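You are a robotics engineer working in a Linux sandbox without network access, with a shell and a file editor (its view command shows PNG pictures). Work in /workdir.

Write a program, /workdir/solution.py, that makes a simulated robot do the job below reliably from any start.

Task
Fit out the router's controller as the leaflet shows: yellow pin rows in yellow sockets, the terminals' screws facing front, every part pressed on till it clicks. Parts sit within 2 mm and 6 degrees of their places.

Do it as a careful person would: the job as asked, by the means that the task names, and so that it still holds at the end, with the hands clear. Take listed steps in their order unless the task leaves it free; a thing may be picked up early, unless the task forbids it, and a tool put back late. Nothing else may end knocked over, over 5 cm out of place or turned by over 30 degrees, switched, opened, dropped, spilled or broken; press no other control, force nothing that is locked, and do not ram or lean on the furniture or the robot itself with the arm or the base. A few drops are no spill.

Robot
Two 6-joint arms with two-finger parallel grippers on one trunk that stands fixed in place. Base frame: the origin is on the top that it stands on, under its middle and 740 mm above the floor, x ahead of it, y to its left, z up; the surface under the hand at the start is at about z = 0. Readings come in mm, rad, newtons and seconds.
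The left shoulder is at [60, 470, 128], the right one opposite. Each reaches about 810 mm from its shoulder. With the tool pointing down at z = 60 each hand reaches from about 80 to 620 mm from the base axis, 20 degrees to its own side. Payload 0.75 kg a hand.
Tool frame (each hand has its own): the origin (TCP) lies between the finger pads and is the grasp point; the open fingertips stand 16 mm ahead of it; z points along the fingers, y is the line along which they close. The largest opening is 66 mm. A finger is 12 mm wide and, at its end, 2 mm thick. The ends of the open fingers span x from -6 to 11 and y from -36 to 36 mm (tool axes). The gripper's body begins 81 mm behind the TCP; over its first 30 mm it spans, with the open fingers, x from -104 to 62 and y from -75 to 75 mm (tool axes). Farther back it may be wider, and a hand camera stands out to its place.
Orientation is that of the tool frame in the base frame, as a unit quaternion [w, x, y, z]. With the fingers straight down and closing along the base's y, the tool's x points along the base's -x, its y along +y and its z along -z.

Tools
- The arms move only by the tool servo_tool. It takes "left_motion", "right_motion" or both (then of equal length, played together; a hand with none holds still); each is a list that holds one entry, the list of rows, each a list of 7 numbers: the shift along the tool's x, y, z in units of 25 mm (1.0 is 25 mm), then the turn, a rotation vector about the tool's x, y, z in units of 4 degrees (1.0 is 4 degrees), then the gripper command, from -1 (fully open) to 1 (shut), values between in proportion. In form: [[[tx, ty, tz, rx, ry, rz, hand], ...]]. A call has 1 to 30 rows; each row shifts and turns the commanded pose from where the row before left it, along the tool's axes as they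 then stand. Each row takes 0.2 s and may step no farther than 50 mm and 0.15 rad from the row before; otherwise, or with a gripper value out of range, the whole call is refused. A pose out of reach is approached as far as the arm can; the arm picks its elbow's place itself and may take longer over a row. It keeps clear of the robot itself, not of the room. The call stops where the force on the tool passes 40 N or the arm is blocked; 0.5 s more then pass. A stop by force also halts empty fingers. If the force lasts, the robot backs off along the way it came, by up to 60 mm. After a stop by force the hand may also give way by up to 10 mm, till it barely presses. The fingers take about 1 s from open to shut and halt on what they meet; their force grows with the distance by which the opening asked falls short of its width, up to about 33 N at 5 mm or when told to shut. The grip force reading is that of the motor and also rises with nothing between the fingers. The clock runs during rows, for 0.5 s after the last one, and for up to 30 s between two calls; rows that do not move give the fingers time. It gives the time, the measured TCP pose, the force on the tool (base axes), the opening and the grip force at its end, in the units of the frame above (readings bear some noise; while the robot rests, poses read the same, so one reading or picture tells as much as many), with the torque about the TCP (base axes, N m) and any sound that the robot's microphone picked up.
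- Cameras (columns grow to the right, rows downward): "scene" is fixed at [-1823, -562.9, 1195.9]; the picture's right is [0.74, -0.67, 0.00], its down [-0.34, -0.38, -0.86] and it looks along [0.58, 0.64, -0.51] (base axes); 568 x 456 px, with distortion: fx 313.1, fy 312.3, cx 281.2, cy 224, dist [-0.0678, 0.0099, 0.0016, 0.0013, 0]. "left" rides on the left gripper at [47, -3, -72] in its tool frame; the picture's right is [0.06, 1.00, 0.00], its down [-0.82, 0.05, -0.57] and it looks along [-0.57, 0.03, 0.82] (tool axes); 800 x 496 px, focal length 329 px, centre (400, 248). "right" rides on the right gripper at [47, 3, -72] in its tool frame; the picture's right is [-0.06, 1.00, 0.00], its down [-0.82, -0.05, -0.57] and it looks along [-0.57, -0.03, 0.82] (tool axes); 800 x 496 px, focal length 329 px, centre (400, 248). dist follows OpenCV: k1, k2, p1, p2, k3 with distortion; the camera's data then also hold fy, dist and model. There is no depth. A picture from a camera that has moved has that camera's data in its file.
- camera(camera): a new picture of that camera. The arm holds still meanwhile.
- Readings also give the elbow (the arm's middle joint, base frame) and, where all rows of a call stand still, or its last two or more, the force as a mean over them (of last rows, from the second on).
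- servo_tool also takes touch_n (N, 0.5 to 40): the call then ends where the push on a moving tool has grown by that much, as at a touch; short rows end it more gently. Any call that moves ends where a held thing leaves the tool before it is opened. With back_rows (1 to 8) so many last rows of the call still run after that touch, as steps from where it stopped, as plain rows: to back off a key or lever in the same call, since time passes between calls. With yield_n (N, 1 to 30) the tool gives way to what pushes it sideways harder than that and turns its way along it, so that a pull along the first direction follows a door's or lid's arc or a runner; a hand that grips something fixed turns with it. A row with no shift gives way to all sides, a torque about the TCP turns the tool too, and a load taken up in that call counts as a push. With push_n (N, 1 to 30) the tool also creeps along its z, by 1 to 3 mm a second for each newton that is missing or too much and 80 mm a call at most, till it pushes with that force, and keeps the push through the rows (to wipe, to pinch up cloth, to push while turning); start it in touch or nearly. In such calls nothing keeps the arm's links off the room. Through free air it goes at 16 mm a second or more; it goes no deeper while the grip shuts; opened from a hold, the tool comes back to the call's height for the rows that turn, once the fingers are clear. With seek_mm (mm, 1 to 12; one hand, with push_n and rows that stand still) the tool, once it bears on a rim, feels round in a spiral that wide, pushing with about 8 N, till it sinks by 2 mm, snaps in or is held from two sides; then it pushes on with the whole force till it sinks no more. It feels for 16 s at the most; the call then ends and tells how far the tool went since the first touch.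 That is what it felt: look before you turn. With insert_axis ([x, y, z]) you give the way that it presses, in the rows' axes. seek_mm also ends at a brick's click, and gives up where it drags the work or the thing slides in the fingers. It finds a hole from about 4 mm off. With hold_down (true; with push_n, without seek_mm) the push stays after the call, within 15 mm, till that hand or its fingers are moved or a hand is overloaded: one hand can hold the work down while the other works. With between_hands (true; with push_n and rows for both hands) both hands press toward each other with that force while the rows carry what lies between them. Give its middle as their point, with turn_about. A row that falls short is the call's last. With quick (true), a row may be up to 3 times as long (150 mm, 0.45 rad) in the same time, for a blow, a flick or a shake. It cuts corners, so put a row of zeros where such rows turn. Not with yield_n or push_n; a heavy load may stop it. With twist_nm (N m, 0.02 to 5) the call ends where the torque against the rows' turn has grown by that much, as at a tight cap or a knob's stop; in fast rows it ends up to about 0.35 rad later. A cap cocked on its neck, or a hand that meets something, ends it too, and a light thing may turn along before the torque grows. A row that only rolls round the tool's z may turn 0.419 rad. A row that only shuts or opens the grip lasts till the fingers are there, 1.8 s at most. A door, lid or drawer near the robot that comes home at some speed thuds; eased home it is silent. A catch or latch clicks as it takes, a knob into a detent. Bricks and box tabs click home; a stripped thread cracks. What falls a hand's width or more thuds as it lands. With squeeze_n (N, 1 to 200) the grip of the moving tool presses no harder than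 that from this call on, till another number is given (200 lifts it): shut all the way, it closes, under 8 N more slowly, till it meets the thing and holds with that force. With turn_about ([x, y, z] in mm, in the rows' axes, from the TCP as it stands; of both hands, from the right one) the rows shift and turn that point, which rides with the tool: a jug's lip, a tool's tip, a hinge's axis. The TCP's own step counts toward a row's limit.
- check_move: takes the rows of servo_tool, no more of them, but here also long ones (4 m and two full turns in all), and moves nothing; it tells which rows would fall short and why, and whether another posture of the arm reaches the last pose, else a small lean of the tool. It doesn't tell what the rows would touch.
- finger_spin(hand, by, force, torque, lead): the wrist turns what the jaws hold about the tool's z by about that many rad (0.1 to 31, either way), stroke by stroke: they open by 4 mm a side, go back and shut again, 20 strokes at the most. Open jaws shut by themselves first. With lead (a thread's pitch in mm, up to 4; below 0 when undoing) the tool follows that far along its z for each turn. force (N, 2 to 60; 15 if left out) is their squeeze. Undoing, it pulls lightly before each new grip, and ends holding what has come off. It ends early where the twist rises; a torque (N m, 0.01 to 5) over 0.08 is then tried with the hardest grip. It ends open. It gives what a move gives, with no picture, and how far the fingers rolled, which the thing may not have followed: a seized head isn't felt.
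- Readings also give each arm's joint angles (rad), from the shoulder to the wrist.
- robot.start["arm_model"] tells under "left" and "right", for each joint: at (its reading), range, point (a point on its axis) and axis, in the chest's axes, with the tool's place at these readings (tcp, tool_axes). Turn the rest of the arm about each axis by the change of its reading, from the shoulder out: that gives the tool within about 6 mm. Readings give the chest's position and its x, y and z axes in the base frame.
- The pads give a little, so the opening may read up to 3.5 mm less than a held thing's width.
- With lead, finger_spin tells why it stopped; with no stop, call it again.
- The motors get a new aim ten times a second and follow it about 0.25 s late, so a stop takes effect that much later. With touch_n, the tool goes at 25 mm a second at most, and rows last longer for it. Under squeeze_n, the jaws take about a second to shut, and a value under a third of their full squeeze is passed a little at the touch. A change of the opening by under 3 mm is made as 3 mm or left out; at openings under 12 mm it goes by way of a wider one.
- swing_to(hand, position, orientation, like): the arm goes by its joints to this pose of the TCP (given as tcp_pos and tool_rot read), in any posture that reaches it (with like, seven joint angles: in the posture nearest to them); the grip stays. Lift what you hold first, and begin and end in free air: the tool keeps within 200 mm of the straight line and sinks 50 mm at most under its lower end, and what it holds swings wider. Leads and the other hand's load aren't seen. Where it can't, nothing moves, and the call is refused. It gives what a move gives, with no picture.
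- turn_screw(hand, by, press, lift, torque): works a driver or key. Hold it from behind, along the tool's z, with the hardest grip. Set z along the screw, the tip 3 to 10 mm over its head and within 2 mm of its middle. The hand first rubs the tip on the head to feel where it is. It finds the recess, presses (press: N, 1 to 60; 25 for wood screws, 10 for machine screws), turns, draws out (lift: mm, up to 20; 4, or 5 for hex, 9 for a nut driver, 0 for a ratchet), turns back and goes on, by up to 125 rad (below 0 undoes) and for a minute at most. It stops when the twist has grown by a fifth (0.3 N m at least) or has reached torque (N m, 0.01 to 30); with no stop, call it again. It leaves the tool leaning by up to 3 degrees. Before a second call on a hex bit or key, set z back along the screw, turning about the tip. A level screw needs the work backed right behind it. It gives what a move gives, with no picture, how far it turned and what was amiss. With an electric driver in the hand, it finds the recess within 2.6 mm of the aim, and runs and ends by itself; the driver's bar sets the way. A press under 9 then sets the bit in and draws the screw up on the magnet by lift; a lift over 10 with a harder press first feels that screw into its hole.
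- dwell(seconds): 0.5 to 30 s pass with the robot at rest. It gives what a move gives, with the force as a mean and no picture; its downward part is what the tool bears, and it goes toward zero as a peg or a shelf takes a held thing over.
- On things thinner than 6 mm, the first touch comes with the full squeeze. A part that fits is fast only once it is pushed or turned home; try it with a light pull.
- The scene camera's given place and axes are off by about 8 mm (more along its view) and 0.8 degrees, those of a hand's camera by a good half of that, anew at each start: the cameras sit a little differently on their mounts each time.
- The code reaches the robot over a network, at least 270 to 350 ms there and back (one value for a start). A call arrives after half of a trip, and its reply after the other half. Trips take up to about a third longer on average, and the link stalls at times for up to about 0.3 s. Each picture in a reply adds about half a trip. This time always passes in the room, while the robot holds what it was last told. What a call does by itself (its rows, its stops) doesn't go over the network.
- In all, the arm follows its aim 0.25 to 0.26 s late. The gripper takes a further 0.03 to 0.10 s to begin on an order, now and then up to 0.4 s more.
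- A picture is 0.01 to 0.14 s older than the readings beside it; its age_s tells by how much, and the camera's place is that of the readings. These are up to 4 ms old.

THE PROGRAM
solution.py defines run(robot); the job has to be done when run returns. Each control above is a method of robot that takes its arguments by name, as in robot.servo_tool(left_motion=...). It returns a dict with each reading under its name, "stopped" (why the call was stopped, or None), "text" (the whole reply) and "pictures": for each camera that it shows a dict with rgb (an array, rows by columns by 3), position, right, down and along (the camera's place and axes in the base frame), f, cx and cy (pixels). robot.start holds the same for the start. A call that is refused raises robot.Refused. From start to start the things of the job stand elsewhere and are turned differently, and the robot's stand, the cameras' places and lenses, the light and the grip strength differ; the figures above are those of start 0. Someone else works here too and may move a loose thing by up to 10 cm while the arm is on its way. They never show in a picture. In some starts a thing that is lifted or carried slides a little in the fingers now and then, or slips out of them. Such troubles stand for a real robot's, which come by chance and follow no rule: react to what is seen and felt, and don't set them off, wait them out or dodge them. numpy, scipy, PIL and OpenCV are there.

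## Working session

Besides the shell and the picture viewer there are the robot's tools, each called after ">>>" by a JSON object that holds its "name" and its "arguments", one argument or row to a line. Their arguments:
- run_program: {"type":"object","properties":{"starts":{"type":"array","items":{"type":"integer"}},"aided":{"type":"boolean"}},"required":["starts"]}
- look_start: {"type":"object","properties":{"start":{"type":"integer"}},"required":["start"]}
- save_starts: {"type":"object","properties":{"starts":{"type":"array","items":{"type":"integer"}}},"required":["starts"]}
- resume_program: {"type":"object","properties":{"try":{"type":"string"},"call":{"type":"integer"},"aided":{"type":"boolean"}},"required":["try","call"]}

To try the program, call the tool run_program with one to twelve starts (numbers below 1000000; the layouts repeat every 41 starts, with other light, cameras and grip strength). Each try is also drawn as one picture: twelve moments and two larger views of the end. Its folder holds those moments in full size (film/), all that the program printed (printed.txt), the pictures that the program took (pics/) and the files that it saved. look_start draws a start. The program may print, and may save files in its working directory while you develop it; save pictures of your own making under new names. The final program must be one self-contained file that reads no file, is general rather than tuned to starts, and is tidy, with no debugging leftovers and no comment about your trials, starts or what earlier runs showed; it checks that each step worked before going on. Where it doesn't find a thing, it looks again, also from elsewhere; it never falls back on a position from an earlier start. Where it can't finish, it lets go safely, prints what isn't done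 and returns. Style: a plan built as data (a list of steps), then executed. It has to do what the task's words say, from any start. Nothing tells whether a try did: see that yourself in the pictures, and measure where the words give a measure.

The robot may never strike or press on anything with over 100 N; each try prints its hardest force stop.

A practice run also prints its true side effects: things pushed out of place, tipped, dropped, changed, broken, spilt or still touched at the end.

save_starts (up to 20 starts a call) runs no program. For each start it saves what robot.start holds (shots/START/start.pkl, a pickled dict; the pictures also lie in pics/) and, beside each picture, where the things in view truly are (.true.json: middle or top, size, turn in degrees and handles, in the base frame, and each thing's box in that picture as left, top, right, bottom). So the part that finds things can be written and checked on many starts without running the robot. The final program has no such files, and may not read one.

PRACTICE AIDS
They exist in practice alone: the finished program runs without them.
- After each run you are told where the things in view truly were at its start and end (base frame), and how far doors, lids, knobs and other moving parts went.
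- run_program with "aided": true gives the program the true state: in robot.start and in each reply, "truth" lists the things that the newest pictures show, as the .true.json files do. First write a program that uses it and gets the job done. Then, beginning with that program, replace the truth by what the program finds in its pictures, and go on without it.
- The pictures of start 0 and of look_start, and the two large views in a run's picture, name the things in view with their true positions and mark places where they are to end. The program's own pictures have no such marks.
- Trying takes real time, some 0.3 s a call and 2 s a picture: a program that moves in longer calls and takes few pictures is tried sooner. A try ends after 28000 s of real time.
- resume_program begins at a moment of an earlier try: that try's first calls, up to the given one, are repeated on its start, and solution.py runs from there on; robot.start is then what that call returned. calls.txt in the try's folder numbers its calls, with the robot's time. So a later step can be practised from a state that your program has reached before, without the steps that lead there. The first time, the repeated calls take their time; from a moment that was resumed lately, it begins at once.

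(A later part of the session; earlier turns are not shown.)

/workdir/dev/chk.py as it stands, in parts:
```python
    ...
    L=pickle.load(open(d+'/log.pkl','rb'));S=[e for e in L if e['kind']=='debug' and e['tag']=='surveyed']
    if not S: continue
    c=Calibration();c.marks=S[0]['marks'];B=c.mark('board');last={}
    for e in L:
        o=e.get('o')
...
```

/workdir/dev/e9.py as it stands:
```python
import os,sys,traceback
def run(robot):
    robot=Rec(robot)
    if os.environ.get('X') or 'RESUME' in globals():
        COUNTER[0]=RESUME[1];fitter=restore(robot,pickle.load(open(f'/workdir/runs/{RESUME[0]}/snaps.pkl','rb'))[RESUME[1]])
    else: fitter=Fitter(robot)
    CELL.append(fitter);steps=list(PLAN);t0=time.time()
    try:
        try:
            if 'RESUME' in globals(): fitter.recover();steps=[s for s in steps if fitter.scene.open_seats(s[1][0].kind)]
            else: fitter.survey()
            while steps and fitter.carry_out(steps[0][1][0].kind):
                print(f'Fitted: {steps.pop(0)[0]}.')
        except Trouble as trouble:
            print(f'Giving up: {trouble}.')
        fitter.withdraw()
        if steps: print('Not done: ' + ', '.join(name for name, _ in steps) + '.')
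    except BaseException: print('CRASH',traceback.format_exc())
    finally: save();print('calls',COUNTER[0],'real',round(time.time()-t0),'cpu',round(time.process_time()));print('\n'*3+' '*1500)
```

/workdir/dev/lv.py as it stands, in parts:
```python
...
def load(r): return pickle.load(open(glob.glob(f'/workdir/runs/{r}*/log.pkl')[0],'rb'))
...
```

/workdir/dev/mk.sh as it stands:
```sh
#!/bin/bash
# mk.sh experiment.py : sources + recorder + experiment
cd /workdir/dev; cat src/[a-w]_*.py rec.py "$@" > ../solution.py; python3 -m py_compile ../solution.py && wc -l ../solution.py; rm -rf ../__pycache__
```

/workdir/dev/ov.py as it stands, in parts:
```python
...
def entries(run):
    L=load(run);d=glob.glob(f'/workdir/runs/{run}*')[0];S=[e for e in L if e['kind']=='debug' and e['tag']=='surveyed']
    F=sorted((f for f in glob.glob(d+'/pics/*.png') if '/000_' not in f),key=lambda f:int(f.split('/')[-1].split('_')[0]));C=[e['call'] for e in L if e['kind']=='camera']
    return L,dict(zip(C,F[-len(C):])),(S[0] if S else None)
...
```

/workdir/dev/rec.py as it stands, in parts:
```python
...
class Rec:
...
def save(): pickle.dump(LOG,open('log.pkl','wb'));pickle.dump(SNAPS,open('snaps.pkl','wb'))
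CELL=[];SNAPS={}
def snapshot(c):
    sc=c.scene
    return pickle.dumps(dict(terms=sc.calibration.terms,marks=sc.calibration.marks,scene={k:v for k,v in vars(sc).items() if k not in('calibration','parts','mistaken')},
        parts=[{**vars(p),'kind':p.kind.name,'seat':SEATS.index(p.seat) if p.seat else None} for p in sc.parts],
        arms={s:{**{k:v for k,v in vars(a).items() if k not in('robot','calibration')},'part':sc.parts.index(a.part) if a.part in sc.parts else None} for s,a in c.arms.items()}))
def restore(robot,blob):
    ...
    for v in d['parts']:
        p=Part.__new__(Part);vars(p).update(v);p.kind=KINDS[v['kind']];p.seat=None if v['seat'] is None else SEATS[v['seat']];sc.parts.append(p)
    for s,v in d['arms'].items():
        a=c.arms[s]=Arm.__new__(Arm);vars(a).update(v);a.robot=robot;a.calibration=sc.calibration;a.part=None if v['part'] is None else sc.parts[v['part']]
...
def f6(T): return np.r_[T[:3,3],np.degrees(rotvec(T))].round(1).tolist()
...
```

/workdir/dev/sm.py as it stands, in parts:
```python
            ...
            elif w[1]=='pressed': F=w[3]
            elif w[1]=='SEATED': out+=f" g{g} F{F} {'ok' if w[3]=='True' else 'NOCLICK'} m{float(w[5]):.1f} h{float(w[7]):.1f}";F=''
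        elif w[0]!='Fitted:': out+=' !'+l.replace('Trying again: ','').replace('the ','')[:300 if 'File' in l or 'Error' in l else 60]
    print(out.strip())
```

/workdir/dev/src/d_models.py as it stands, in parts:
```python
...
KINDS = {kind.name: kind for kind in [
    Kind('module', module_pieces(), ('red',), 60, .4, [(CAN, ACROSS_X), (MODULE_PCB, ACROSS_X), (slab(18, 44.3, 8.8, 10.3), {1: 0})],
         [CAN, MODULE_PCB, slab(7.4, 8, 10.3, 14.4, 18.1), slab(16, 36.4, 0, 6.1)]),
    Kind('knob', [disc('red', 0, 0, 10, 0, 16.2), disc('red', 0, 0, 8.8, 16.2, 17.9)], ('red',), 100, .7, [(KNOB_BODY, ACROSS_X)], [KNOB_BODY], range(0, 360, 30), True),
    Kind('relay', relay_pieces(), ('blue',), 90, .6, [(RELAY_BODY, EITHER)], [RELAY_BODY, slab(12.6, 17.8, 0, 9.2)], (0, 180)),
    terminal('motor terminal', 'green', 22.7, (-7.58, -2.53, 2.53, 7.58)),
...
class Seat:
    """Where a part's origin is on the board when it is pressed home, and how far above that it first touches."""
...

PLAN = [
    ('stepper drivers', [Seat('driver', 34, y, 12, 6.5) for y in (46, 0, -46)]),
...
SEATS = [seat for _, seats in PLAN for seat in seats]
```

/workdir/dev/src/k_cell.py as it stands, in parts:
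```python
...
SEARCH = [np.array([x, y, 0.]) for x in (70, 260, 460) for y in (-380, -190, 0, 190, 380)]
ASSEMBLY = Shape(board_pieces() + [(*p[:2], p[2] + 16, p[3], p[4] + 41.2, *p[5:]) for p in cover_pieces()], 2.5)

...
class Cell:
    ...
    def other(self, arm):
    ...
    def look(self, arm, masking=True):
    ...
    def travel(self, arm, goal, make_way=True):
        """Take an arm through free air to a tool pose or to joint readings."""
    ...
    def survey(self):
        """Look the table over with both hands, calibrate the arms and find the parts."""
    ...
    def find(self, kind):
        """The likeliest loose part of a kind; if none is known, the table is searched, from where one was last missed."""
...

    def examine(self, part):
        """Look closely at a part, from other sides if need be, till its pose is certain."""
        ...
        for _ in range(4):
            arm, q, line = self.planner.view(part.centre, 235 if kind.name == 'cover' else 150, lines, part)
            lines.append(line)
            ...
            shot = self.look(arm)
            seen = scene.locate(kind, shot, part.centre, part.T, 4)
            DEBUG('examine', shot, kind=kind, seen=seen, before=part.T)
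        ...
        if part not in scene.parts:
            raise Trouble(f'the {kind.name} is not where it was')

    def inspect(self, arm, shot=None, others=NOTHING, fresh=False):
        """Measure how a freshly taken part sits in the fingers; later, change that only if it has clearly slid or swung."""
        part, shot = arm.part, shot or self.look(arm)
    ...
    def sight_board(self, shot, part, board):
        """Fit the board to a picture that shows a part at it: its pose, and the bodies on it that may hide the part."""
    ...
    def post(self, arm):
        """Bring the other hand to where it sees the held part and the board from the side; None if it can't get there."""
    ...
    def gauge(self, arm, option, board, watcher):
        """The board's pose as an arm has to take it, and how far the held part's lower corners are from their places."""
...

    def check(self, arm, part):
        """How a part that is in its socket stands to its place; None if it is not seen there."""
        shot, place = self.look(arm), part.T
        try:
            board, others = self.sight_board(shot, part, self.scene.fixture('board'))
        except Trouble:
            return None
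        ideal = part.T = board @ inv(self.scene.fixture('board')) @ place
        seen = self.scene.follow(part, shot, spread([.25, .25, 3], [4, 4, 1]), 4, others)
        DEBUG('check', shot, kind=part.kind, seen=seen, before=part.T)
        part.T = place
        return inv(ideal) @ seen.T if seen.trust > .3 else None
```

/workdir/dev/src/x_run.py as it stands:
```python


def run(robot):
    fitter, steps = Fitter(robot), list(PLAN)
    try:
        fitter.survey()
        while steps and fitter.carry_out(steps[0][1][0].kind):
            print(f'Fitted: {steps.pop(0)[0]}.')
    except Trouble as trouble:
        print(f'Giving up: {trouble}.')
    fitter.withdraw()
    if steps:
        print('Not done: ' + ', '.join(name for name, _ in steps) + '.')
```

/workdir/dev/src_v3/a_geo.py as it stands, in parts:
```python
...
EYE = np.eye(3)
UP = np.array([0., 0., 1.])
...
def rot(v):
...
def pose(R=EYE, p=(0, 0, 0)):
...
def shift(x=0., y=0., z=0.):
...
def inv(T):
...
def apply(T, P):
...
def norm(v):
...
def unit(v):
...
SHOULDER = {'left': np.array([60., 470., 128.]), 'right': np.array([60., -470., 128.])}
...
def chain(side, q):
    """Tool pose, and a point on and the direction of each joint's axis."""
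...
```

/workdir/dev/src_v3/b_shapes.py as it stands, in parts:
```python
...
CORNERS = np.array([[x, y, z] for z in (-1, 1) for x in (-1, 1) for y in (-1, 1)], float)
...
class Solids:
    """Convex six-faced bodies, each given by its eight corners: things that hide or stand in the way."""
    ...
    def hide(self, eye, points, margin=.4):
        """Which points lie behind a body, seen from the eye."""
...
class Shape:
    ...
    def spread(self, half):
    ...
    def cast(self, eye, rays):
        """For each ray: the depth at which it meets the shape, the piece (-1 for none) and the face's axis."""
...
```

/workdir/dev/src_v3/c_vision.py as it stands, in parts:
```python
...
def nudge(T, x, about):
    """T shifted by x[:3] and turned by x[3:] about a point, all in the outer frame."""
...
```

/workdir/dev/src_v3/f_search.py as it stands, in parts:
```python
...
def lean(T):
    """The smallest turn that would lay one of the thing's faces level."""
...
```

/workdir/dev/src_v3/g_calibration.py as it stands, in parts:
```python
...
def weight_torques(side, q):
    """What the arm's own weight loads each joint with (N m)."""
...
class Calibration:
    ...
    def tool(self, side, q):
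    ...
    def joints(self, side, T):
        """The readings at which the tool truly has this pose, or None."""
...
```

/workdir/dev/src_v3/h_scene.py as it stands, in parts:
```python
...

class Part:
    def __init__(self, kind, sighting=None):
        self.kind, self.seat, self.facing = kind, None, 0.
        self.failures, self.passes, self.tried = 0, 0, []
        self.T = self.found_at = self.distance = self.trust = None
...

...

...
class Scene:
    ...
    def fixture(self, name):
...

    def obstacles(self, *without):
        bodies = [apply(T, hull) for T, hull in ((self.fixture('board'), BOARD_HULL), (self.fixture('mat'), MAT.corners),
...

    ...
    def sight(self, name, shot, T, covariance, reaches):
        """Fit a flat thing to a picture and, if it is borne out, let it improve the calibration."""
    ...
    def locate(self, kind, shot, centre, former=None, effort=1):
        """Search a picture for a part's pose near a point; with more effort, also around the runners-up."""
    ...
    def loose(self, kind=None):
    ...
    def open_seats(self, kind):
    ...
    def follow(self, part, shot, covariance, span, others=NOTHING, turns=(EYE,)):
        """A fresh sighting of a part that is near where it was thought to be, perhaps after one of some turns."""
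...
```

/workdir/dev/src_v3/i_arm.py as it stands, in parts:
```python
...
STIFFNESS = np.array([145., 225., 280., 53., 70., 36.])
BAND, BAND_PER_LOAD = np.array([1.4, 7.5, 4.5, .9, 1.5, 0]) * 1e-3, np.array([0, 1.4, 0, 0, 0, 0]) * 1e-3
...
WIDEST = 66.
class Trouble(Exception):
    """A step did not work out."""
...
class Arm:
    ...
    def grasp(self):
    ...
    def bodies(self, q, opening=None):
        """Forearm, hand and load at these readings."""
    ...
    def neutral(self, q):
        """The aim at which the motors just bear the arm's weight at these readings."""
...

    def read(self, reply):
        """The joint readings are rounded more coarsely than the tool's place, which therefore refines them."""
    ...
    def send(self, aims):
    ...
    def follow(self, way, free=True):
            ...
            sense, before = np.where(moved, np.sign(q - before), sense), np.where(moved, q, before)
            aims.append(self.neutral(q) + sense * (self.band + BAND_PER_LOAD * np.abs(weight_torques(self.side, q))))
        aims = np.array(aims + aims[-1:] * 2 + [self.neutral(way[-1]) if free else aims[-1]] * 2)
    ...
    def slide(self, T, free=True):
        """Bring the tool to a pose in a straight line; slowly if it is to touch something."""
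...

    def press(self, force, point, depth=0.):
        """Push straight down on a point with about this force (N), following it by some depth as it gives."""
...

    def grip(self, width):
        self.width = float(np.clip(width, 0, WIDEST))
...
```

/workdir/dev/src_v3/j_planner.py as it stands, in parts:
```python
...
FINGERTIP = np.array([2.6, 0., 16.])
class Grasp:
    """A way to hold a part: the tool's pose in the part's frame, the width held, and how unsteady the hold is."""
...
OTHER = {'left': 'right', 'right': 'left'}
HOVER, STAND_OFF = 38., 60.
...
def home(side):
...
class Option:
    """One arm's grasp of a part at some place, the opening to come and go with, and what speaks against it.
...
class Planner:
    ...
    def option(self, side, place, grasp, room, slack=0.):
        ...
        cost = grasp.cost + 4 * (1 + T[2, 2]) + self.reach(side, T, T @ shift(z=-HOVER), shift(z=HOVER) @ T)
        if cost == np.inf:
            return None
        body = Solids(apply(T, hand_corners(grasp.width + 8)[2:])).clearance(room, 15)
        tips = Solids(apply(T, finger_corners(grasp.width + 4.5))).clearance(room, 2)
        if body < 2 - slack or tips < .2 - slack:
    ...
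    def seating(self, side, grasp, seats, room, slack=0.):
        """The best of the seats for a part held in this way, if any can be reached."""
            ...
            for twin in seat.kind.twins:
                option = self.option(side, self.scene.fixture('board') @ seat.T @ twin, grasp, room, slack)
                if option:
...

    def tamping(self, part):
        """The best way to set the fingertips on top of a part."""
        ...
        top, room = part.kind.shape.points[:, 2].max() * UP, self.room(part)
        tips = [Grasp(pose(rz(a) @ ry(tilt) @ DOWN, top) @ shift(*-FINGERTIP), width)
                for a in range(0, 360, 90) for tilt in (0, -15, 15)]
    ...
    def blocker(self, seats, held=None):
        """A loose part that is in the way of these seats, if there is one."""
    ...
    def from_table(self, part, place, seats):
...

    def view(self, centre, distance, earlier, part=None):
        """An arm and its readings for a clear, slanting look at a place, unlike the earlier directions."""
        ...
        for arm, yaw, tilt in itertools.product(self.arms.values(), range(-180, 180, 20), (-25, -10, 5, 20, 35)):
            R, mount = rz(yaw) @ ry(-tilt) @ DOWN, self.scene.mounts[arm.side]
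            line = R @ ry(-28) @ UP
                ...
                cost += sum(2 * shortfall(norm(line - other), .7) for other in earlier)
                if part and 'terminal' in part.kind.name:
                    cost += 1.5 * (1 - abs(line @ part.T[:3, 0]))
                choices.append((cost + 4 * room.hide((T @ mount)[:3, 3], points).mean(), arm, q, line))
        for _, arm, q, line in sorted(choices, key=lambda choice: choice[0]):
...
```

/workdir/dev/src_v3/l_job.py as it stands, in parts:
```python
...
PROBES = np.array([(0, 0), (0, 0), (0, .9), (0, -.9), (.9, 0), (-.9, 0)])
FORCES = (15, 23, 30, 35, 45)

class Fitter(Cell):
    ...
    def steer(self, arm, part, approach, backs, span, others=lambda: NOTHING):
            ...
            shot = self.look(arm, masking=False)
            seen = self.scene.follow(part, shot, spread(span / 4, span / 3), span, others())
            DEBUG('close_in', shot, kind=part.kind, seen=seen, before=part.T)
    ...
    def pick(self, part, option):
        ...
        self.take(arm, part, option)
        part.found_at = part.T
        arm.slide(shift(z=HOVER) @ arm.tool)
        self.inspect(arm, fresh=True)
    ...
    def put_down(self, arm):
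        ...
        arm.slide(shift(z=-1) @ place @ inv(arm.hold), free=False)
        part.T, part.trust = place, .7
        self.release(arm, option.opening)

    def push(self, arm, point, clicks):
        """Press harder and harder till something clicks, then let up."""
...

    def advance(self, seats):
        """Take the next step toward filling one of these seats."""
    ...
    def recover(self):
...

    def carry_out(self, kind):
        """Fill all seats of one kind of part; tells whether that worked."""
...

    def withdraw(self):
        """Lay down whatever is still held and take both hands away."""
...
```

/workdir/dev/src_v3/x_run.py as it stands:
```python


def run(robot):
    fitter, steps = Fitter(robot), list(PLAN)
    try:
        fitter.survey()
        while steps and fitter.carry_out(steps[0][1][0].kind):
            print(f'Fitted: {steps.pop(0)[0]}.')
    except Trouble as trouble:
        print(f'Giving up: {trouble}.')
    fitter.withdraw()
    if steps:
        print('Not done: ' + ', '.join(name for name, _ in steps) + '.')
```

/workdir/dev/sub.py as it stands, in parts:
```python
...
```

View /tmp/v/o.png

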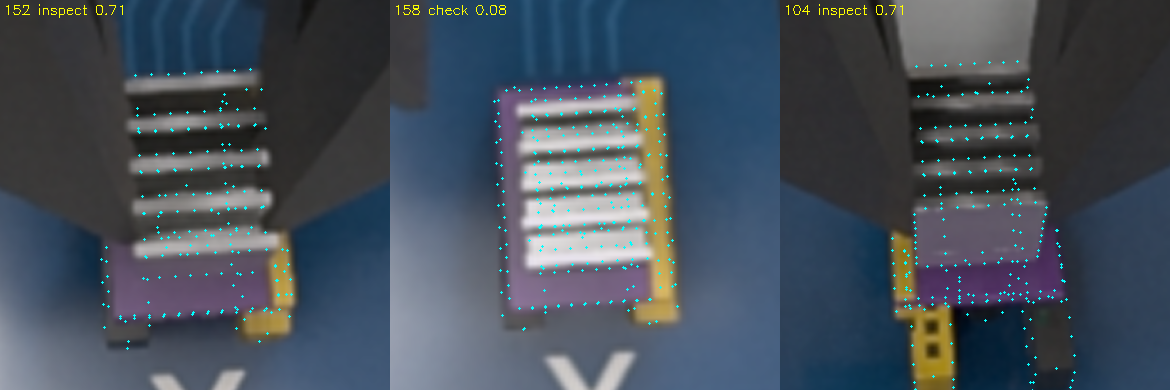

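```bash
cd /workdir/dev; export OMP_NUM_THREADS=1 OPENBLAS_NUM_THREADS=1; sed -n '/^class Solids/,/^class Shape/p' src/b_shapes.py | head -24; python3 - <<'E'
from sub import *
# ---- models / plan
between('d_models','PLAN = [',None,'''SEATS = [*(Seat('driver', 34, y, 12, 6.5) for y in (46, 0, -46)),
         Seat('module', -5, 8, 12, 6.5), Seat('relay', -5, 66, 12, 6.5), Seat('fuse', -5, -41, 11.5, 7),
         *(Seat('motor terminal', -50, y, 10.7, 8.2) for y in (68, 24, -20)), Seat('power terminal', -50, -66, 10.7, 8.2),
         Seat('cover', 16, 0, 41.2, 6), Seat('fan', 16, 0, 44.2, 12), Seat('knob', -5, -74, 46, 12)]
''')
open('src/m_plan.py','w').write('''

# ---------------------------------------------------------------- the plan, in the leaflet's order

PLAN = [
    ('fit the stepper drivers', Fitter.fit, ['driver']),
    ('fit the processor module', Fitter.fit, ['module']),
    ('fit the relay', Fitter.fit, ['relay']),
    ('fit the fuse', Fitter.fit, ['fuse']),
    ('fit the motor terminals', Fitter.fit, ['motor terminal']),
    ('fit the power terminal', Fitter.fit, ['power terminal']),
    ('check the parts on the board', Fitter.review, []),
    ('fit the cover', Fitter.fit, ['cover']),
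    ('fit the fan', Fitter.fit, ['fan']),
    ('fit the speed knob', Fitter.fit, ['knob']),
]
''')
open('src/x_run.py','w').write('''

def run(robot):
    fitter, steps = Fitter(robot), list(PLAN)
    try:
        fitter.survey()
        while steps:
            name, action, arguments = steps[0]
            action(fitter, *arguments)
            print(f'Done: {name}.')
            steps.pop(0)
    except Trouble as trouble:
        print(f'Giving up: {trouble}.')
    fitter.withdraw()
    if steps:
        print('Not done: ' + ', '.join(name for name, _, _ in steps) + '.')
''')
# ---- scene
sub('h_scene',"self.kind, self.seat, self.facing = kind, None, 0.\n        self.failures, self.passes, self.tried = 0, 0, []",
 "self.kind, self.facing = kind, 0.\n        self.socket = self.seat = None\n        self.failures, self.passes, self.tamps, self.tried = 0, 0, 0, []")
sub('h_scene',"class Part:\n","class Part:\n    \"\"\"One of the kit's parts. socket is the seating that it was last let go at; seat is set once it is home.\"\"\"\n\n")
sub('h_scene',"    def obstacles(self","""    def goal(self, seating):
        return self.fixture('board') @ seating.seat.T @ seating.twin

    def obstacles(self""")
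# ---- arm
between('i_arm','    def press(self','    def grip(self','''    def press(self, force, point, way=(0, 0, 0)):
        """Push straight down on a point with about this force (N), the hand going a little way meanwhile."""
        _, points, axes = chain(self.side, self.q)
        torques = np.cross(axes, point - points) @ -UP / 1000
        flex = (force - self.pushing) * self.calibration.terms[self.side][6:12]
        q = self.calibration.joints(self.side, shift(*way) @ self.tool)
        if q is None:
            raise Trouble(f'the {self.side} arm does not reach')
        goal, self.pushing = self.neutral(q) + torques * (force / STIFFNESS + flex), force
        goal[1] += np.sign(force) * self.friction(weight_torques(self.side, q) - force * torques)[1]
        self.send([self.aim + t * (goal - self.aim) for t in (.3, .6, .85, 1, 1, 1, 1)])

''')
sub('i_arm',"sense * (self.band + BAND_PER_LOAD * np.abs(weight_torques(self.side, q))))","sense * self.friction(weight_torques(self.side, q)))")
sub('i_arm',"    def read(self, reply):","    def friction(self, loads):\n        return self.band + BAND_PER_LOAD * np.abs(loads)\n\n    def read(self, reply):")
# ---- planner
sub('j_planner',"""        if cost == np.inf:
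            return None
        body =""","""        if cost == np.inf:
            return None
        cost += max(norm(T[:2, 3] - SHOULDER[side][:2]) - 540, 0) / 100
        body =""")
between('j_planner','    def tamping(self','        tips = [','''    def tamping(self, part, spot):
        """The best way to set the fingertips on a spot of a part's top."""
        width, room = {'cover': 42, 'fan': 24}.get(part.kind.name, 0), self.room(part)
        above = np.r_[spot + [0, .52 * width], 100]
        top = np.r_[spot, 100 - part.kind.shape.cast(above, np.array([[1e-4, 1e-4, -1]]))[0][0]]
''')
between('j_planner','    def view(self','            R, mount =','''    def view(self, centre, distance, earlier, part=None, holder=None):
        """An arm and its readings for a clear, slanting look at a place, unlike the earlier directions.

        A part that is held is looked at by the other arm, from low down and across the holder's line of sight.
        """
        choices, arms, tilts = [], self.arms.values(), (-25, -10, 5, 20, 35)
        room = screen = self.room(part)
        if holder:
            arms, tilts = [self.arms[OTHER[holder.side]]], (20, 30, 40)
            now = holder.bodies(holder.q)
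            screen = Solids(np.concatenate([room.corners, now[:-len(part.kind.hull)]]))
            room = Solids(np.concatenate([room.corners, now + 15 * UP, now - 25 * UP, now - HOVER * holder.tool[:3, 2]]))
        points = centre + (CORNERS * [40, 40, 0] if part is None else
                           .35 * np.ptp(part.kind.shape.points, axis=0) * CORNERS @ part.T[:3, :3].T)
        for arm, yaw, tilt in itertools.product(arms, range(-180, 180, 20), tilts):
''')
sub('j_planner',"""                if part and 'terminal' in part.kind.name:
                    cost += 1.5 * (1 - abs(line @ part.T[:3, 0]))
                choices.append((cost + 4 * room.hide(""","""                if holder:
                    cost += 4 * (1 - abs(line @ holder.tool[:3, 1]))
                elif part and 'terminal' in part.kind.name:
                    cost += 1.5 * (1 - abs(line @ part.T[:3, 0]))
                choices.append((cost + 4 * screen.hide(""")
sub('j_planner',"self.option(side, self.scene.fixture('board') @ seat.T @ twin, grasp, room, slack)","self.option(side, self.scene.fixture('board') @ seat.T @ twin, grasp, room, slack)")
# ---- cell
sub('k_cell',"""    def examine(self, part):""","""    def observe(self, part, lines):
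        \"\"\"Bring a hand to where it has a good view of a part, from a direction that is not among these yet.\"\"\"
        arm, q, line = self.planner.view(part.centre, 235 if part.kind.name == 'cover' else 150, lines, part)
        lines.append(line)
        arm.width = WIDEST
        self.travel(arm, q)
        return arm

    def examine(self, part):""")
between('k_cell',"            arm, q, line = self.planner.view(part.centre, 235 if kind.name == 'cover'","            seen = scene.locate(kind","            shot = self.look(self.observe(part, lines))\n")
sub('k_cell',"""            raise Trouble(f'the {kind.name} is not where it was')
""","""            raise Trouble(f'the {kind.name} is not where it was')
        if part.T[2, 2] > UPRIGHT:
            part.T = nudge(part.T, np.r_[0, 0, 0, lean(part.T)], part.centre)
""")
sub('k_cell',"ASSEMBLY = ","UPRIGHT = np.cos(np.radians(7))\nASSEMBLY = ")
between('k_cell','    def check(self',None,'''    def check(self, arm, part):
        """How far a part in its socket is above its place, and its slope along its x and y; None if it isn't seen there."""
        scene, shot, middle = self.scene, self.look(arm), part.kind.shape.middle
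        part.T = scene.goal(part.socket)
        try:
            board, others = self.sight_board(shot, part, scene.fixture('board'))
        except Trouble:
            return None
        ideal = part.T = board @ part.socket.seat.T @ part.socket.twin
        seen = scene.follow(part, shot, spread([.25, .25, 3], [4, 4, 1]), 4, others)
        DEBUG('check', shot, kind=part.kind, seen=seen, before=part.T)
        part.T, stands = scene.goal(part.socket), inv(ideal) @ seen.T
        moved = apply(stands, middle) - middle
        return np.r_[moved[2], stands[2, :2]] if seen.trust > .3 and norm(moved[:2]) < 2.5 else None
''')
# ---- job
sub('l_job',"FORCES = (15, 23, 30, 35, 45)","FORCES = (9, 16, 23, 29, 38)\nSLOPE = np.radians(4.5)")
sub('l_job',"""            seen = self.scene.follow(part, shot, spread(span / 4, span / 3), span, others())""",
"""            tilt = .1 if part.T[2, 2] > UPRIGHT and not self.other(arm).part else span / 3
            seen = self.scene.follow(part, shot, spread(span / 4, [tilt, tilt, span / 3]), span, others())""")
sub('l_job',"        part.found_at = part.T\n","        part.found_at = part.T if part.found_at is None or not part.socket else part.found_at\n")
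sub('l_job',"        part.T, part.trust = place, .7\n","        part.T, part.trust, part.socket = place, .7, None\n")
between('l_job','    def push(self','    def advance(self','''    def push(self, arm, point, depth=np.inf):
        """Press harder and harder till it clicks, gives by the depth or slips sideways, and let up; tells of a click."""
        start, clicks = arm.tool[:3, 3], arm.clicks
        try:
            for force in FORCES:
                moved = arm.tool[:3, 3] - start
                if arm.clicks > clicks or -moved[2] > depth or norm(moved[:2]) > 2.5:
                    break
                arm.press(force, point, (-moved[0], -moved[1], -1))
                DEBUG('pressed', None, force=force, clicks=arm.clicks - clicks, z=arm.tool[2, 3])
            arm.press(0, point)
        except Trouble:
            pass
        return arm.clicks > clicks

    def insert(self, arm, option):
        """Set the held part on its socket and press it, till it clicks or at least stands well in."""
        part, seat, clicks = arm.part, option.seat, arm.clicks
        board, place, drift, watcher = self.scene.fixture('board'), seat.T @ option.twin, np.zeros(2), None

        def goal(height, aside):
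            if not self.planner.option(arm.side, self.scene.goal(option), arm.grasp, self.planner.room(), 3):
                raise Trouble(f'the {part.kind.name} has slid in the fingers')
            return board @ shift(*aside, seat.entry + height) @ place @ inv(arm.hold)

        self.travel(arm, goal(22, drift))
        for attempt, probe in enumerate(PROBES):
            if attempt == (0 if part.kind.name in ('cover', 'fuse') else 1):
                watcher = self.post(arm)
            if not attempt:
                board = self.gauge(arm, option, board, watcher)[0]
            arm.slide(goal(7, probe + drift))
            board = self.gauge(arm, option, board, watcher)[0]
            for allowed in (.7, .8, .9, 1.1, 1.4, 1.8):
                arm.slide(goal(2.5, probe + drift))
                arm.slide(goal(-2.5, probe + drift), free=False)
                if arm.clicks > clicks:
                    return
                miss = self.gauge(arm, option, board, watcher)[1]
                if norm(miss[:, :2] - probe).max() < allowed or miss[:, 2].max() < seat.entry - 2.5:
                    break
                drift -= .5 * np.clip(miss[:, :2].mean(0) - probe, -1.5, 1.5)
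            else:
                break
            if self.push(arm, apply(part.T, part.kind.shape.middle * UP)):
                return
            miss = self.gauge(arm, option, board, watcher)[1]
            if miss[:, 2].max() < seat.entry - 2.5 and norm(miss[:, :2].mean(0)) < 1.5:
                return
        raise Trouble(f'the {part.kind.name} does not go in')

    def tamp(self, part, height, slope=np.zeros(2)):
        """Press on a part in its socket with the fingertips: on its middle, or on its high side till that is level.

        Gives the arm, and whether it clicked.
        """
        spot = .85 * np.abs(part.kind.foot[:, :2]).max(0) * unit(slope)
        part.T = self.scene.goal(part.socket) @ shift(z=height) @ pose(rot(np.array([slope[1], -slope[0], 0])))
        part.tamps += 1
        option = self.planner.tamping(part, spot)
        arm = self.arms[option.side]
        DEBUG('TAMP', None, kind=part.kind, side=arm.side, cost=option.cost, spot=spot)
        arm.width = option.grasp.width
        self.travel(arm, part.T @ option.approach @ shift(z=-HOVER))
        self.steer(arm, part, option.approach, (15, 6), 6)
        clicks = arm.clicks
        arm.slide(shift(z=-2) @ part.T @ option.approach, free=False)
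        if arm.clicks == clicks:
            self.push(arm, apply(arm.tool, FINGERTIP), slope @ spot or np.inf)
        self.release(arm, arm.width + 20)
        return arm, arm.clicks > clicks

    def level(self, part, arm=None):
        """See that a part that is home stands level; a fault that two views agree on is pressed out."""
        lines, faults = [], []
        for _ in range(7):
            stands, arm = self.check(arm or self.observe(part, lines), part), None
            DEBUG('STANDS', None, kind=part.kind, stands=np.r_[stands[0], np.degrees(stands[1:])] if stands is not None else None)
            if stands is None:
                continue
            faults.append(stands)
            height, *slope = np.mean(faults, 0)
            if height < 3.5 and norm(np.array(slope)) < SLOPE:
                return
            if len(faults) == 2:
                self.tamp(part, height, np.array(slope) * (norm(np.array(slope)) > SLOPE and not part.kind.stands))
                lines, faults = [], []
        print(f'The {part.kind.name} could not be seen to stand level.')

    def finish(self, part, arm, clicked):
        """Make sure that a part that has been let go in its socket is home."""
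        if not clicked:
            arm, clicked = self.tamp(part, 2)
        DEBUG('SEATED', None, clicked=clicked)
        if not clicked:
            stands = self.check(self.observe(part, []), part)
            if stands is None or stands[0] > 1.2 or part.tamps < 2:
                raise Trouble(f'the {part.kind.name} has not clicked')
        part.seat, part.T = part.socket.seat, self.scene.goal(part.socket)
        self.level(part, arm if clicked and part.kind.name != 'cover' else None)

    def seat(self, arm, option):
        part, clicks = arm.part, arm.clicks
        DEBUG('SEAT', None, kind=part.kind, side=arm.side, cost=option.cost, y=option.seat.T[1, 3], opening=option.opening, tool=f6(option.twin @ inv(arm.hold)))
        part.socket, part.tamps = option, 0
        try:
            self.insert(arm, option)
        except Trouble:
            if arm.clicks == clicks:
                raise
        self.release(arm, option.opening)
        self.finish(part, arm, arm.clicks > clicks)

    def fetch(self, seats):
        """Pick up a part for these seats, or else what is in the way; one that stands in its socket is pressed first."""
        part, boxed_in = self.planner.blocker(seats) or self.find(seats[0].kind), []
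        while part:
            before = part.T
            stands = self.check(self.observe(part, []), part) if part.socket else None
            if stands is None:
                part.T, part.socket = before, None
                self.examine(part)
            elif part.tamps < 2:
                return self.finish(part, None, False)
            else:
                part.T = part.T @ shift(z=stands[0])
            option = self.planner.from_table(part, part.T, self.scene.open_seats(part.kind))[1]
            part.failures += 1
            if option:
                part.tried.append((option.side, option.grasp.T))
                part.passes = 0
                return self.pick(part, option)
            boxed_in.append(part)
            near = [other for other in self.scene.loose() if other not in boxed_in and norm(other.centre - part.centre) < 60]
            part = min(near, key=lambda other: norm(other.centre - boxed_in[-1].centre), default=None)
        raise Trouble(f'there is no way to take hold of the {boxed_in[0].kind.name}')

''')
between('l_job','    def carry_out(self','    def withdraw(self','''    def attempt(self, action, subject):
        try:
            action(subject)
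        except Trouble as trouble:
            print(f'Backing off: {trouble}.')
            self.recover()

    def fit(self, name):
        """Fill all seats of one kind of part."""
        scene, kind = self.scene, KINDS[name]
        for _ in range(25 * len(scene.open_seats(kind))):
            if scene.open_seats(kind):
                self.attempt(self.advance, scene.open_seats(kind))
        if scene.open_seats(kind):
            raise Trouble(f'the {name} could not be fitted')
        scene.parts = [part for part in scene.parts if part not in scene.loose(kind)]

    def review(self):
        """Look at every fitted part once more, as fitting its neighbours may have tilted it."""
        for part in [part for part in self.scene.parts if part.seat]:
            self.attempt(self.level, part)

''')
E
grep -n "def unit" -A2 src/a_geo.py; grep -n "def norm" -A2 src/a_geo.py;  grep -n "def rot(" -A5 src/a_geo.py
```

```text
class Solids:
    """Convex six-faced bodies, each given by its eight corners: things that hide or stand in the way."""

    def __init__(self, corners):
        self.corners = np.reshape(corners, (-1, 8, 3))
        a, b, c = np.moveaxis(self.corners[:, FACES], 2, 0)
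        normal = unit(np.cross(b - a, c - a))
        self.normal = normal * np.sign(((a - self.corners.mean(1)[:, None]) * normal).sum(2))[..., None]
        self.level = (self.normal * a).sum(2)
        self.low, self.high = self.corners.min(1), self.corners.max(1)

    def clearance(self, other, within=25.):
        """A lower bound of the distance to the other bodies, below zero where they may overlap."""
        near = ((self.low[:, None] < other.high + within) & (self.high[:, None] > other.low - within)).all(2)
        if not near.any():
            return within
        i, j = np.nonzero(near)
        gaps = np.maximum(*[((a.normal[m] @ b.corners[n].transpose(0, 2, 1)).min(2) - a.level[m]).max(1)
                            for a, m, b, n in ((self, i, other, j), (other, j, self, i))])
        close = gaps < within
        if not close.any():
            return within
        pair = self.corners[i[close]], other.corners[j[close]]
        a, b = (corners[:, [1, 2, 4, 5, 6, 7]] - corners[:, [0, 0, 0, 1, 2, 3]] for corners in pair)
66:def unit(v):
67-    return v / np.maximum(norm(v), 1e-9)[..., None]
68-
62:def norm(v):
63-    return np.linalg.norm(v, axis=-1)
64-
15:def rot(v):
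16-    return cv2.Rodrigues(np.asarray(v, float))[0]
17-
18-
19-def rotvec(R):
20-    return Rotation.from_matrix(R[:3, :3]).as_rotvec()
```

```bash
cd /workdir/dev; export OMP_NUM_THREADS=1 OPENBLAS_NUM_THREADS=1; python3 - <<'E'
from sub import *
sub('l_job',"        part.found_at = part.T if part.found_at is None or not part.socket else part.found_at\n","        if not part.socket:\n            part.found_at = part.T\n")
s=open('rec.py').read()
s=s.replace("'seat':SEATS.index(p.seat) if p.seat else None}","'seat':SEATS.index(p.seat) if p.seat else None,'socket':(SEATS.index(p.socket.seat),p.socket.twin) if p.socket else None}")
s=s.replace("sc.parts.append(p)\n","""sc.parts.append(p);p.tamps=v.get('tamps',0);p.socket=None
        k=v.get('socket') or (p.seat and (v['seat'],inv(sc.fixture('board')@p.seat.T)@p.T))
        if k: p.socket=Option(0,0,Grasp(EYE,0),0);p.socket.seat,p.socket.twin=SEATS[k[0]],k[1]
""")
open('rec.py','w').write(s)
open('e9.py','w').write('''import os,sys,traceback
def run(robot):
    robot=Rec(robot)
    if 'RESUME' in globals():
        COUNTER[0]=RESUME[1];fitter=restore(robot,pickle.load(open(f'/workdir/runs/{RESUME[0]}/snaps.pkl','rb'))[RESUME[1]])
    else: fitter=Fitter(robot)
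    CELL.append(fitter);steps=list(PLAN);t0=time.time();bad=''
    try:
        try:
            if 'RESUME' in globals():
                if RECOVER: fitter.recover()
                steps=steps[RESUME[2]:RESUME[3]]
            else: fitter.survey()
            while steps:
                name,action,arguments=steps[0];action(fitter,*arguments);print(f'Done: {name}.');steps.pop(0)
        except Trouble as trouble:
            print(f'Giving up: {trouble}.')
        fitter.withdraw()
        if steps: bad='Not done: ' + ', '.join(name for name, _, _ in steps) + '.';print(bad)
    except BaseException: bad='CRASH';print('CRASH',traceback.format_exc())
    finally: save();print('calls',COUNTER[0],'real',round(time.time()-t0),'cpu',round(time.process_time()));print('#'*1500+bad[:60])
''')
open('res.sh','w').write('''#!/bin/bash
# res.sh RUN call firststep laststep [recover]
cd /workdir/dev; echo "RESUME=('$1',$2,$3,$4);RECOVER=${5:-0}" > /tmp/resume.py; ./mk.sh /tmp/resume.py e9.py
''')
s=open('sm.py').read()
s=s.replace("""m{float(w[5]):.1f} h{float(w[7]):.1f}";F=''""","""";F=''
            elif w[1]=='STANDS': out+=' ['+w[2][:3]+(' None]' if w[-1]=='None' else ' %.1f %.0f]'%(lambda v:(v[0],(v[1]**2+v[2]**2)**.5))(eval(l.split('stands ')[1])))""").replace("w[0]!='Fitted:'","w[0]!='Done:' and w[0][0]!='#'").replace("Trying again: ","Backing off: ")
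open('sm.py','w').write(s)
E
chmod +x res.sh; ./res.sh 018_start5 264 3 7; sed -n 262,268p ../runs/018_start5/calls.txt | cut -c1-150
```

```text
2233 ../solution.py
262 626.9 s servo_tool
263 631.0 s servo_tool
264 631.4 s camera
265 634.7 s servo_tool
266 635.0 s camera
267 637.8 s servo_tool
268 638.1 s camera
```

>>> {"name": "resume_program", "arguments": {
  "try": "018_start5",
  "call": 264,
  "aided": true
}}

```text
start 5: the program ran to its end; ended at 829 s after 144 calls; force stops 1, the hardest at 40 N; side effects: board fuse is still touched; picture: runs/019_start5/film.png
truly, at the start (base frame, mm): stepper driver middle [364.0, 150.0, 17.0], turned 163.0 degrees; processor module middle [430.0, -107.0, 8.0], turned -72.0 degrees; fuse middle [309.0, -278.0, 2.0], turned 39.0 degrees; motor terminal middle [301.0, 92.0, 21.0], turned -106.0 degrees; motor terminal middle [277.0, 159.0, 21.0], turned -110.0 degrees; motor terminal middle [270.0, 109.0, 21.0], turned -90.0 degrees; power terminal middle [264.0, 10.0, 8.0], turned -145.0 degrees; cover middle [276.0, -411.0, 8.0], turned -132.0 degrees; fan middle [402.0, -247.0, 14.0], turned 14.0 degrees; controller leaflet middle [600.0, -98.0, 133.0], turned -92.0 degrees
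truly, at the end (base frame, mm): stepper driver middle [351.0, -146.0, 23.0], turned -90.0 degrees; stepper driver middle [351.0, -100.0, 23.0], turned -90.0 degrees; processor module middle [312.0, -92.0, 21.0], turned -90.0 degrees; fuse middle [316.0, -146.0, 57.0], turned -87.0 degrees; cover middle [276.0, -411.0, 8.0], turned -132.0 degrees; fan middle [402.0, -247.0, 14.0], turned 14.0 degrees; speed knob middle [460.0, -396.0, 9.0], turned -51.0 degrees; controller leaflet middle [600.0, -98.0, 133.0], turned -92.0 degrees; rest button middle [275.0, -658.0, 21.0], turned -90.0 degrees; stop pin middle [330.0, -658.0, 26.0], turned -90.0 degrees; heel post middle [385.0, -680.0, 31.0], turned -90.0 degrees; rest button middle [275.0, -710.0, 21.0], turned -90.0 degrees; stop pin middle [330.0, -710.0, 26.0], turned -90.0 degrees; heel post middle [385.0, -740.0, 31.0], turned -90.0 degrees; rest button middle [275.0, -762.0, 21.0], turned -90.0 degrees; stop pin middle [330.0, -762.0, 26.0], turned -90.0 degrees
are 0.73 px 0.54 gain 1.0299999713897705 moved [0.0, -0.0, 0.0, -0.0, 0.0, 0.0]
Backing off: there is no room to lay the fuse down.
399 inspect fuse trust 0.44 share 0.73 px 0.67 gain 1.0099999904632568 moved [0.0, -0.0, 0.0, -0.0, 0.0, 0.0]
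Backing off: there is no room to lay the fuse down.
401 inspect fuse trust 0.41 share 0.73 px 0.6 gain 1.059999942779541 moved [0.0, -0.0, 0.0, -0.0, 0.0, 0.0]
Backing off: there is no room to lay the fuse down.
403 inspect fuse trust 0.48 share 0.73 px 0.51 gain 1.0199999809265137 moved [0.0, -0.0, 0.0, -0.0, 0.0, 0.0]
Giving up: the fuse could not be fitted.
405 inspect fuse trust 0.45 share 0.73 px 0.53 gain 1.0299999713897705 moved [0.0, -0.0, 0.0, -0.0, 0.0, 0.0]
408 inspect fuse trust 0.46 share 0.73 px 0.62 gain 1.0 moved [0.0, -0.0, 0.0, -0.0, 0.0, 0.0]
Not done: fit the fuse, fit the motor terminals, fit the power terminal, check the parts on the board.
calls 408 real 219 cpu 19
############################################################################################################################################################################################################################################################################################################################################################################################################################################################################################################################################################################################################################################################################################################################################################################################################################################################################################################################################################################################################################################################################################################################################################################################################################################################################################################################################################################################################################################################################################################################################################Not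 done: fit the fuse, fit the motor terminals, fit the pow
```

```bash
cd /workdir/dev; export OMP_NUM_THREADS=1 OPENBLAS_NUM_THREADS=1; python3 sm.py 019 264 372 | grep -v "^[0-9]* inspect" | head -70; python3 tr.py 019_start5 fuse 264 330 | grep truth | tr '\n' ' ' | sed 's/truth//g'; python3 t64.py 019
```

```text
264 SEAT fuse left cost 1.79 y -41.0 opening 19.3 tool [-0.5,3.6,30.2,108.6,110.1,-30.9]
268 witness fuse t0.19 s0.34 [0,0.5,0.4,-0.7,-0.1,0]
268 gauge [-1.1,-0.18,31.14] worst 1.12 tilt 0.17
271 witness fuse t0.18 s0.26 [0,0.6,0.4,-1.2,-0.1,0.1]
271 gauge [0.03,1.14,13.5] worst 1.14 tilt 0.08
275 witness fuse t0.29 s0.24 [-0.1,1.1,0.4,1.4,0,0.1]
275 gauge [-0.4,1.27,5.92] worst 1.34 tilt 0.1
279 witness fuse t0.41 s0.31 [-0.1,-0,-0.2,-0.2,-0,0.1]
279 gauge [-0.36,-0.34,6.14] worst 0.5 tilt 0.03
280 pressed force 9 clicks 0 z 48.26
281 pressed force 16 clicks 0 z 48.27
282 pressed force 23 clicks 0 z 48.15
283 pressed force 29 clicks 0 z 47.44
286 witness fuse t0.26 s0.21 [-0.3,0.8,-0.1,1.8,0.4,0.1]
286 gauge [1.7,-1.91,5.63] worst 2.72 tilt 0.48
289 witness fuse t0.12 s0.22 [-0.2,0.3,-0.2,1.4,0,-0]
289 gauge [0.63,0.07,15.36] worst 0.68 tilt 0.32
293 witness fuse t0.23 s0.21 [-0.3,0.4,-0.3,1.1,0.1,0.1]
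293 gauge [0.31,-0.03,6.54] worst 0.32 tilt 0.0
294 pressed force 9 clicks 0 z 46.38
295 pressed force 16 clicks 0 z 46.24
296 pressed force 23 clicks 0 z 46.33
297 pressed force 29 clicks 0 z 46.13
300 witness fuse t0.15 s0.14 [-0.1,1.5,0.5,5,-0,0.3]
300 gauge [1.45,-8.4,9.15] worst 8.53 tilt 0.33
303 witness fuse t0.00 s0.12 [-0.1,1.7,0.7,4.2,-0.1,0.2]
303 gauge [0.32,1.29,13.62] worst 1.33 tilt 0.05
307 witness fuse t0.18 s0.14 [-0.2,1.7,0.6,5.8,-0.1,0.4]
307 gauge [0.92,1.7,5.39] worst 1.94 tilt 0.02
311 witness fuse t0.17 s0.14 [-0.1,1.5,0.7,6.3,0,0.4]
311 gauge [-0.16,1.31,4.98] worst 1.32 tilt 0.04
312 pressed force 9 clicks 0 z 45.72
313 pressed force 16 clicks 0 z 45.63
314 pressed force 23 clicks 0 z 45.61
317 witness fuse t0.00 s0.12 [0,1.8,1,4.9,-0.2,0.3]
317 gauge [2.02,-4.7,9.86] worst 5.17 tilt 0.33
320 witness fuse t0.00 s0.09 [0,1.7,1,2.2,-0.2,0.1]
320 gauge [-0.1,-1.18,16.4] worst 1.19 tilt 0.02
324 witness fuse t0.19 s0.10 [-0.1,1.5,0.5,6.5,-0.1,0.4]
324 gauge [-0.08,-1.26,5.7] worst 1.28 tilt 0.25
325 pressed force 9 clicks 0 z 44.71
326 pressed force 16 clicks 0 z 44.73
327 pressed force 23 clicks 0 z 44.8
330 witness fuse t0.04 s0.05 [-0,0.9,0.4,1.9,-0.2,-0.1]
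330 gauge [-1.43,0.68,5.39] worst 1.89 tilt 0.67
333 witness fuse t0.13 s0.08 [0,0.9,0.5,2.7,-0.2,-0]
333 gauge [0.95,2.03,7.9] worst 2.24 tilt 0.23
337 witness fuse t0.10 s0.07 [-0,0.9,0.4,2,-0.2,-0]
337 gauge [-0.2,-0.5,5.42] worst 0.54 tilt 0.03
341 witness fuse t0.09 s0.10 [-0.1,0.7,0.2,0.7,-0,-0]
341 gauge [-0.16,-0.28,4.93] worst 0.34 tilt 0.02
345 witness fuse t0.15 s0.13 [-0.1,0.9,0.3,2.4,-0,-0]
345 gauge [0.44,-0.32,5.32] worst 0.57 tilt 0.04
346 pressed force 9 clicks 0 z 44.06
347 pressed force 16 clicks 0 z 44.05
348 pressed force 23 clicks 0 z 44.13
349 pressed force 29 clicks 0 z 43.61
352 witness fuse t0.02 s0.04 [-0.2,1.7,0.5,2.3,0,0.1]
352 gauge [3.6,-5.19,7.61] worst 6.39 tilt 1.29
Backing off: the fuse has slid in the fingers.
Backing off: there is no room to lay the fuse down.
Backing off: there is no room to lay the fuse down.
Backing off: there is no room to lay the fuse down.
Backing off: there is no room to lay the fuse down.
Backing off: there is no room to lay the fuse down.
Backing off: there is no room to lay the fuse down.
Backing off: there is no room to lay the fuse down.
Backing off: there is no room to lay the fuse down.
Backing off: there is no room to lay the fuse down.
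267  [([311,-141,53],-89,4)] 268  [([311,-141,53],-89,4)] 270  [([312,-139,35],-89,3)] 271  [([312,-139,35],-89,3)] 274  [([312,-140,28],-89,3)] 275  [([312,-140,27],-89,3)] 278  [([312,-141,28],-89,2)] 279  [([312,-141,28],-89,2)] 285  [([313,-143,28],-89,6)] 286  [([313,-143,28],-89,6)] 288  [([312,-140,37],-90,3)] 289  [([312,-140,37],-90,3)] 292  [([312,-140,28],-90,1)] 293  [([312,-140,28],-90,1)] 299  [([313,-148,32],-90,7)] 300  [([313,-148,32],-90,7)] 302  [([312,-138,36],-90,5)] 303  [([312,-138,36],-90,5)] 306  [([313,-138,28],-90,5)] 307  [([313,-138,28],-90,5)] 310  [([312,-138,28],-90,5)] 311  [([312,-138,28],-90,5)] 316  [([314,-144,33],-89,6)] 317  [([314,-144,33],-89,6)] 319  [([312,-141,39],-90,7)] 320  [([312,-141,40],-90,7)] 323  [([311,-141,28],-90,7)] 324  [([311,-141,28],-90,7)] 329  [([310,-140,27],-91,8)] 330  [([310,-140,27],-91,8)] 5 280 fuses l R657 |-1.4 0.1 -1.5 F3,6 |-1.7 -0.3 -1.5 F1,12 |-2.9 0.0 -1.6 F-1,21 |-4.6 0.9 -2.3 F-8,26
5 294 fuses l R657 |-1.4 -0.8 -1.1 F3,6 |-2.3 -1.2 -1.2 F2,12 |-2.7 -1.8 -1.1 F1,19 |-3.1 -2.0 -1.3 F6,29
5 312 fuses l R655 |-1.2 -0.9 0.0 F10,10 |-2.6 -0.8 -0.1 F5,14 |-3.1 -1.0 -0.1 F2,23
5 325 fuses l R657 |-1.4 -0.7 -1.4 F10,9 |-1.6 -1.1 -1.4 F10,14 |-2.0 -1.1 -1.3 F21,23
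5 346 fuses l R656 |-0.6 -0.4 -0.4 F11,9 |-1.3 -0.7 -0.4 F28,18 |-2.4 -0.9 -0.3 F6,22 |-4.0 0.3 -0.8 F6,31
```

```bash
cd /workdir/dev; export OMP_NUM_THREADS=1 OPENBLAS_NUM_THREADS=1; python3 - <<'E'
s=open('ov.py').read()
s=s.replace("    F=sorted(","    if not S:\n        c=pickle.loads(next(iter(pickle.load(open(d+'/snaps.pkl','rb')).values())));S=[c['scene']]\n    F=sorted(")
open('ov.py','w').write(s)
E
python3 ov.py 019_start5 c390 267 268 278 279 285 286 292 293; cp /tmp/v/o.png /tmp/v/o1.png;  python3 ov.py 019_start5 1 278 279; python3 tr.py 019_start5 fuse 276 299 | grep -v truth
```

```text
276 l 7 [313.6, -136.9, 50.5] F [-0.5, 0.3, -0.5] op 4.3 30.9  
277 l 8 [313.6, -136.6, 48.3] F [0.1, -0.5, 5.4] op 4.3 30.8  
280 l 7 [313.2, -135.3, 46.8] F [-0.2, -3.8, 6.2] op 4.3 31.1  
281 l 7 [312.7, -135.1, 46.8] F [-0.7, -1.6, 11.7] op 4.3 31.1  
282 l 7 [312.5, -133.9, 46.7] F [-1.9, 0.6, 20.8] op 4.3 31.3  
283 l 7 [312.6, -132.0, 46.0] F [-4.4, 6.9, 26.5] op 4.3 31.6  
284 l 7 [316.3, -138.5, 45.1] F [4.8, -3.9, 4.2] op 4.3 31.3  
287 l 7 [315.1, -135.1, 54.6] F [1.1, -1.8, -0.3] op 4.3 30.9  
290 l 7 [313.6, -135.6, 48.4] F [-2.0, 3.4, 0.5] op 4.3 30.7  
291 l 8 [314.0, -135.9, 45.9] F [-1.9, 6.2, 2.5] op 4.3 31.1  
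294 l 7 [312.7, -134.9, 44.8] F [0.0, -3.5, 6.1] op 4.3 30.7  
295 l 7 [312.0, -134.2, 44.7] F [-1.2, -2.4, 11.6] op 4.3 31.2  
296 l 7 [311.3, -134.1, 44.8] F [-1.1, -1.7, 18.9] op 4.3 31.1  
297 l 7 [311.0, -133.8, 44.6] F [2.0, -5.7, 28.6] op 4.3 30.5  
298 l 7 [315.4, -143.9, 48.2] F [0.6, 0.9, -0.2] op 4.3 31.2  
```

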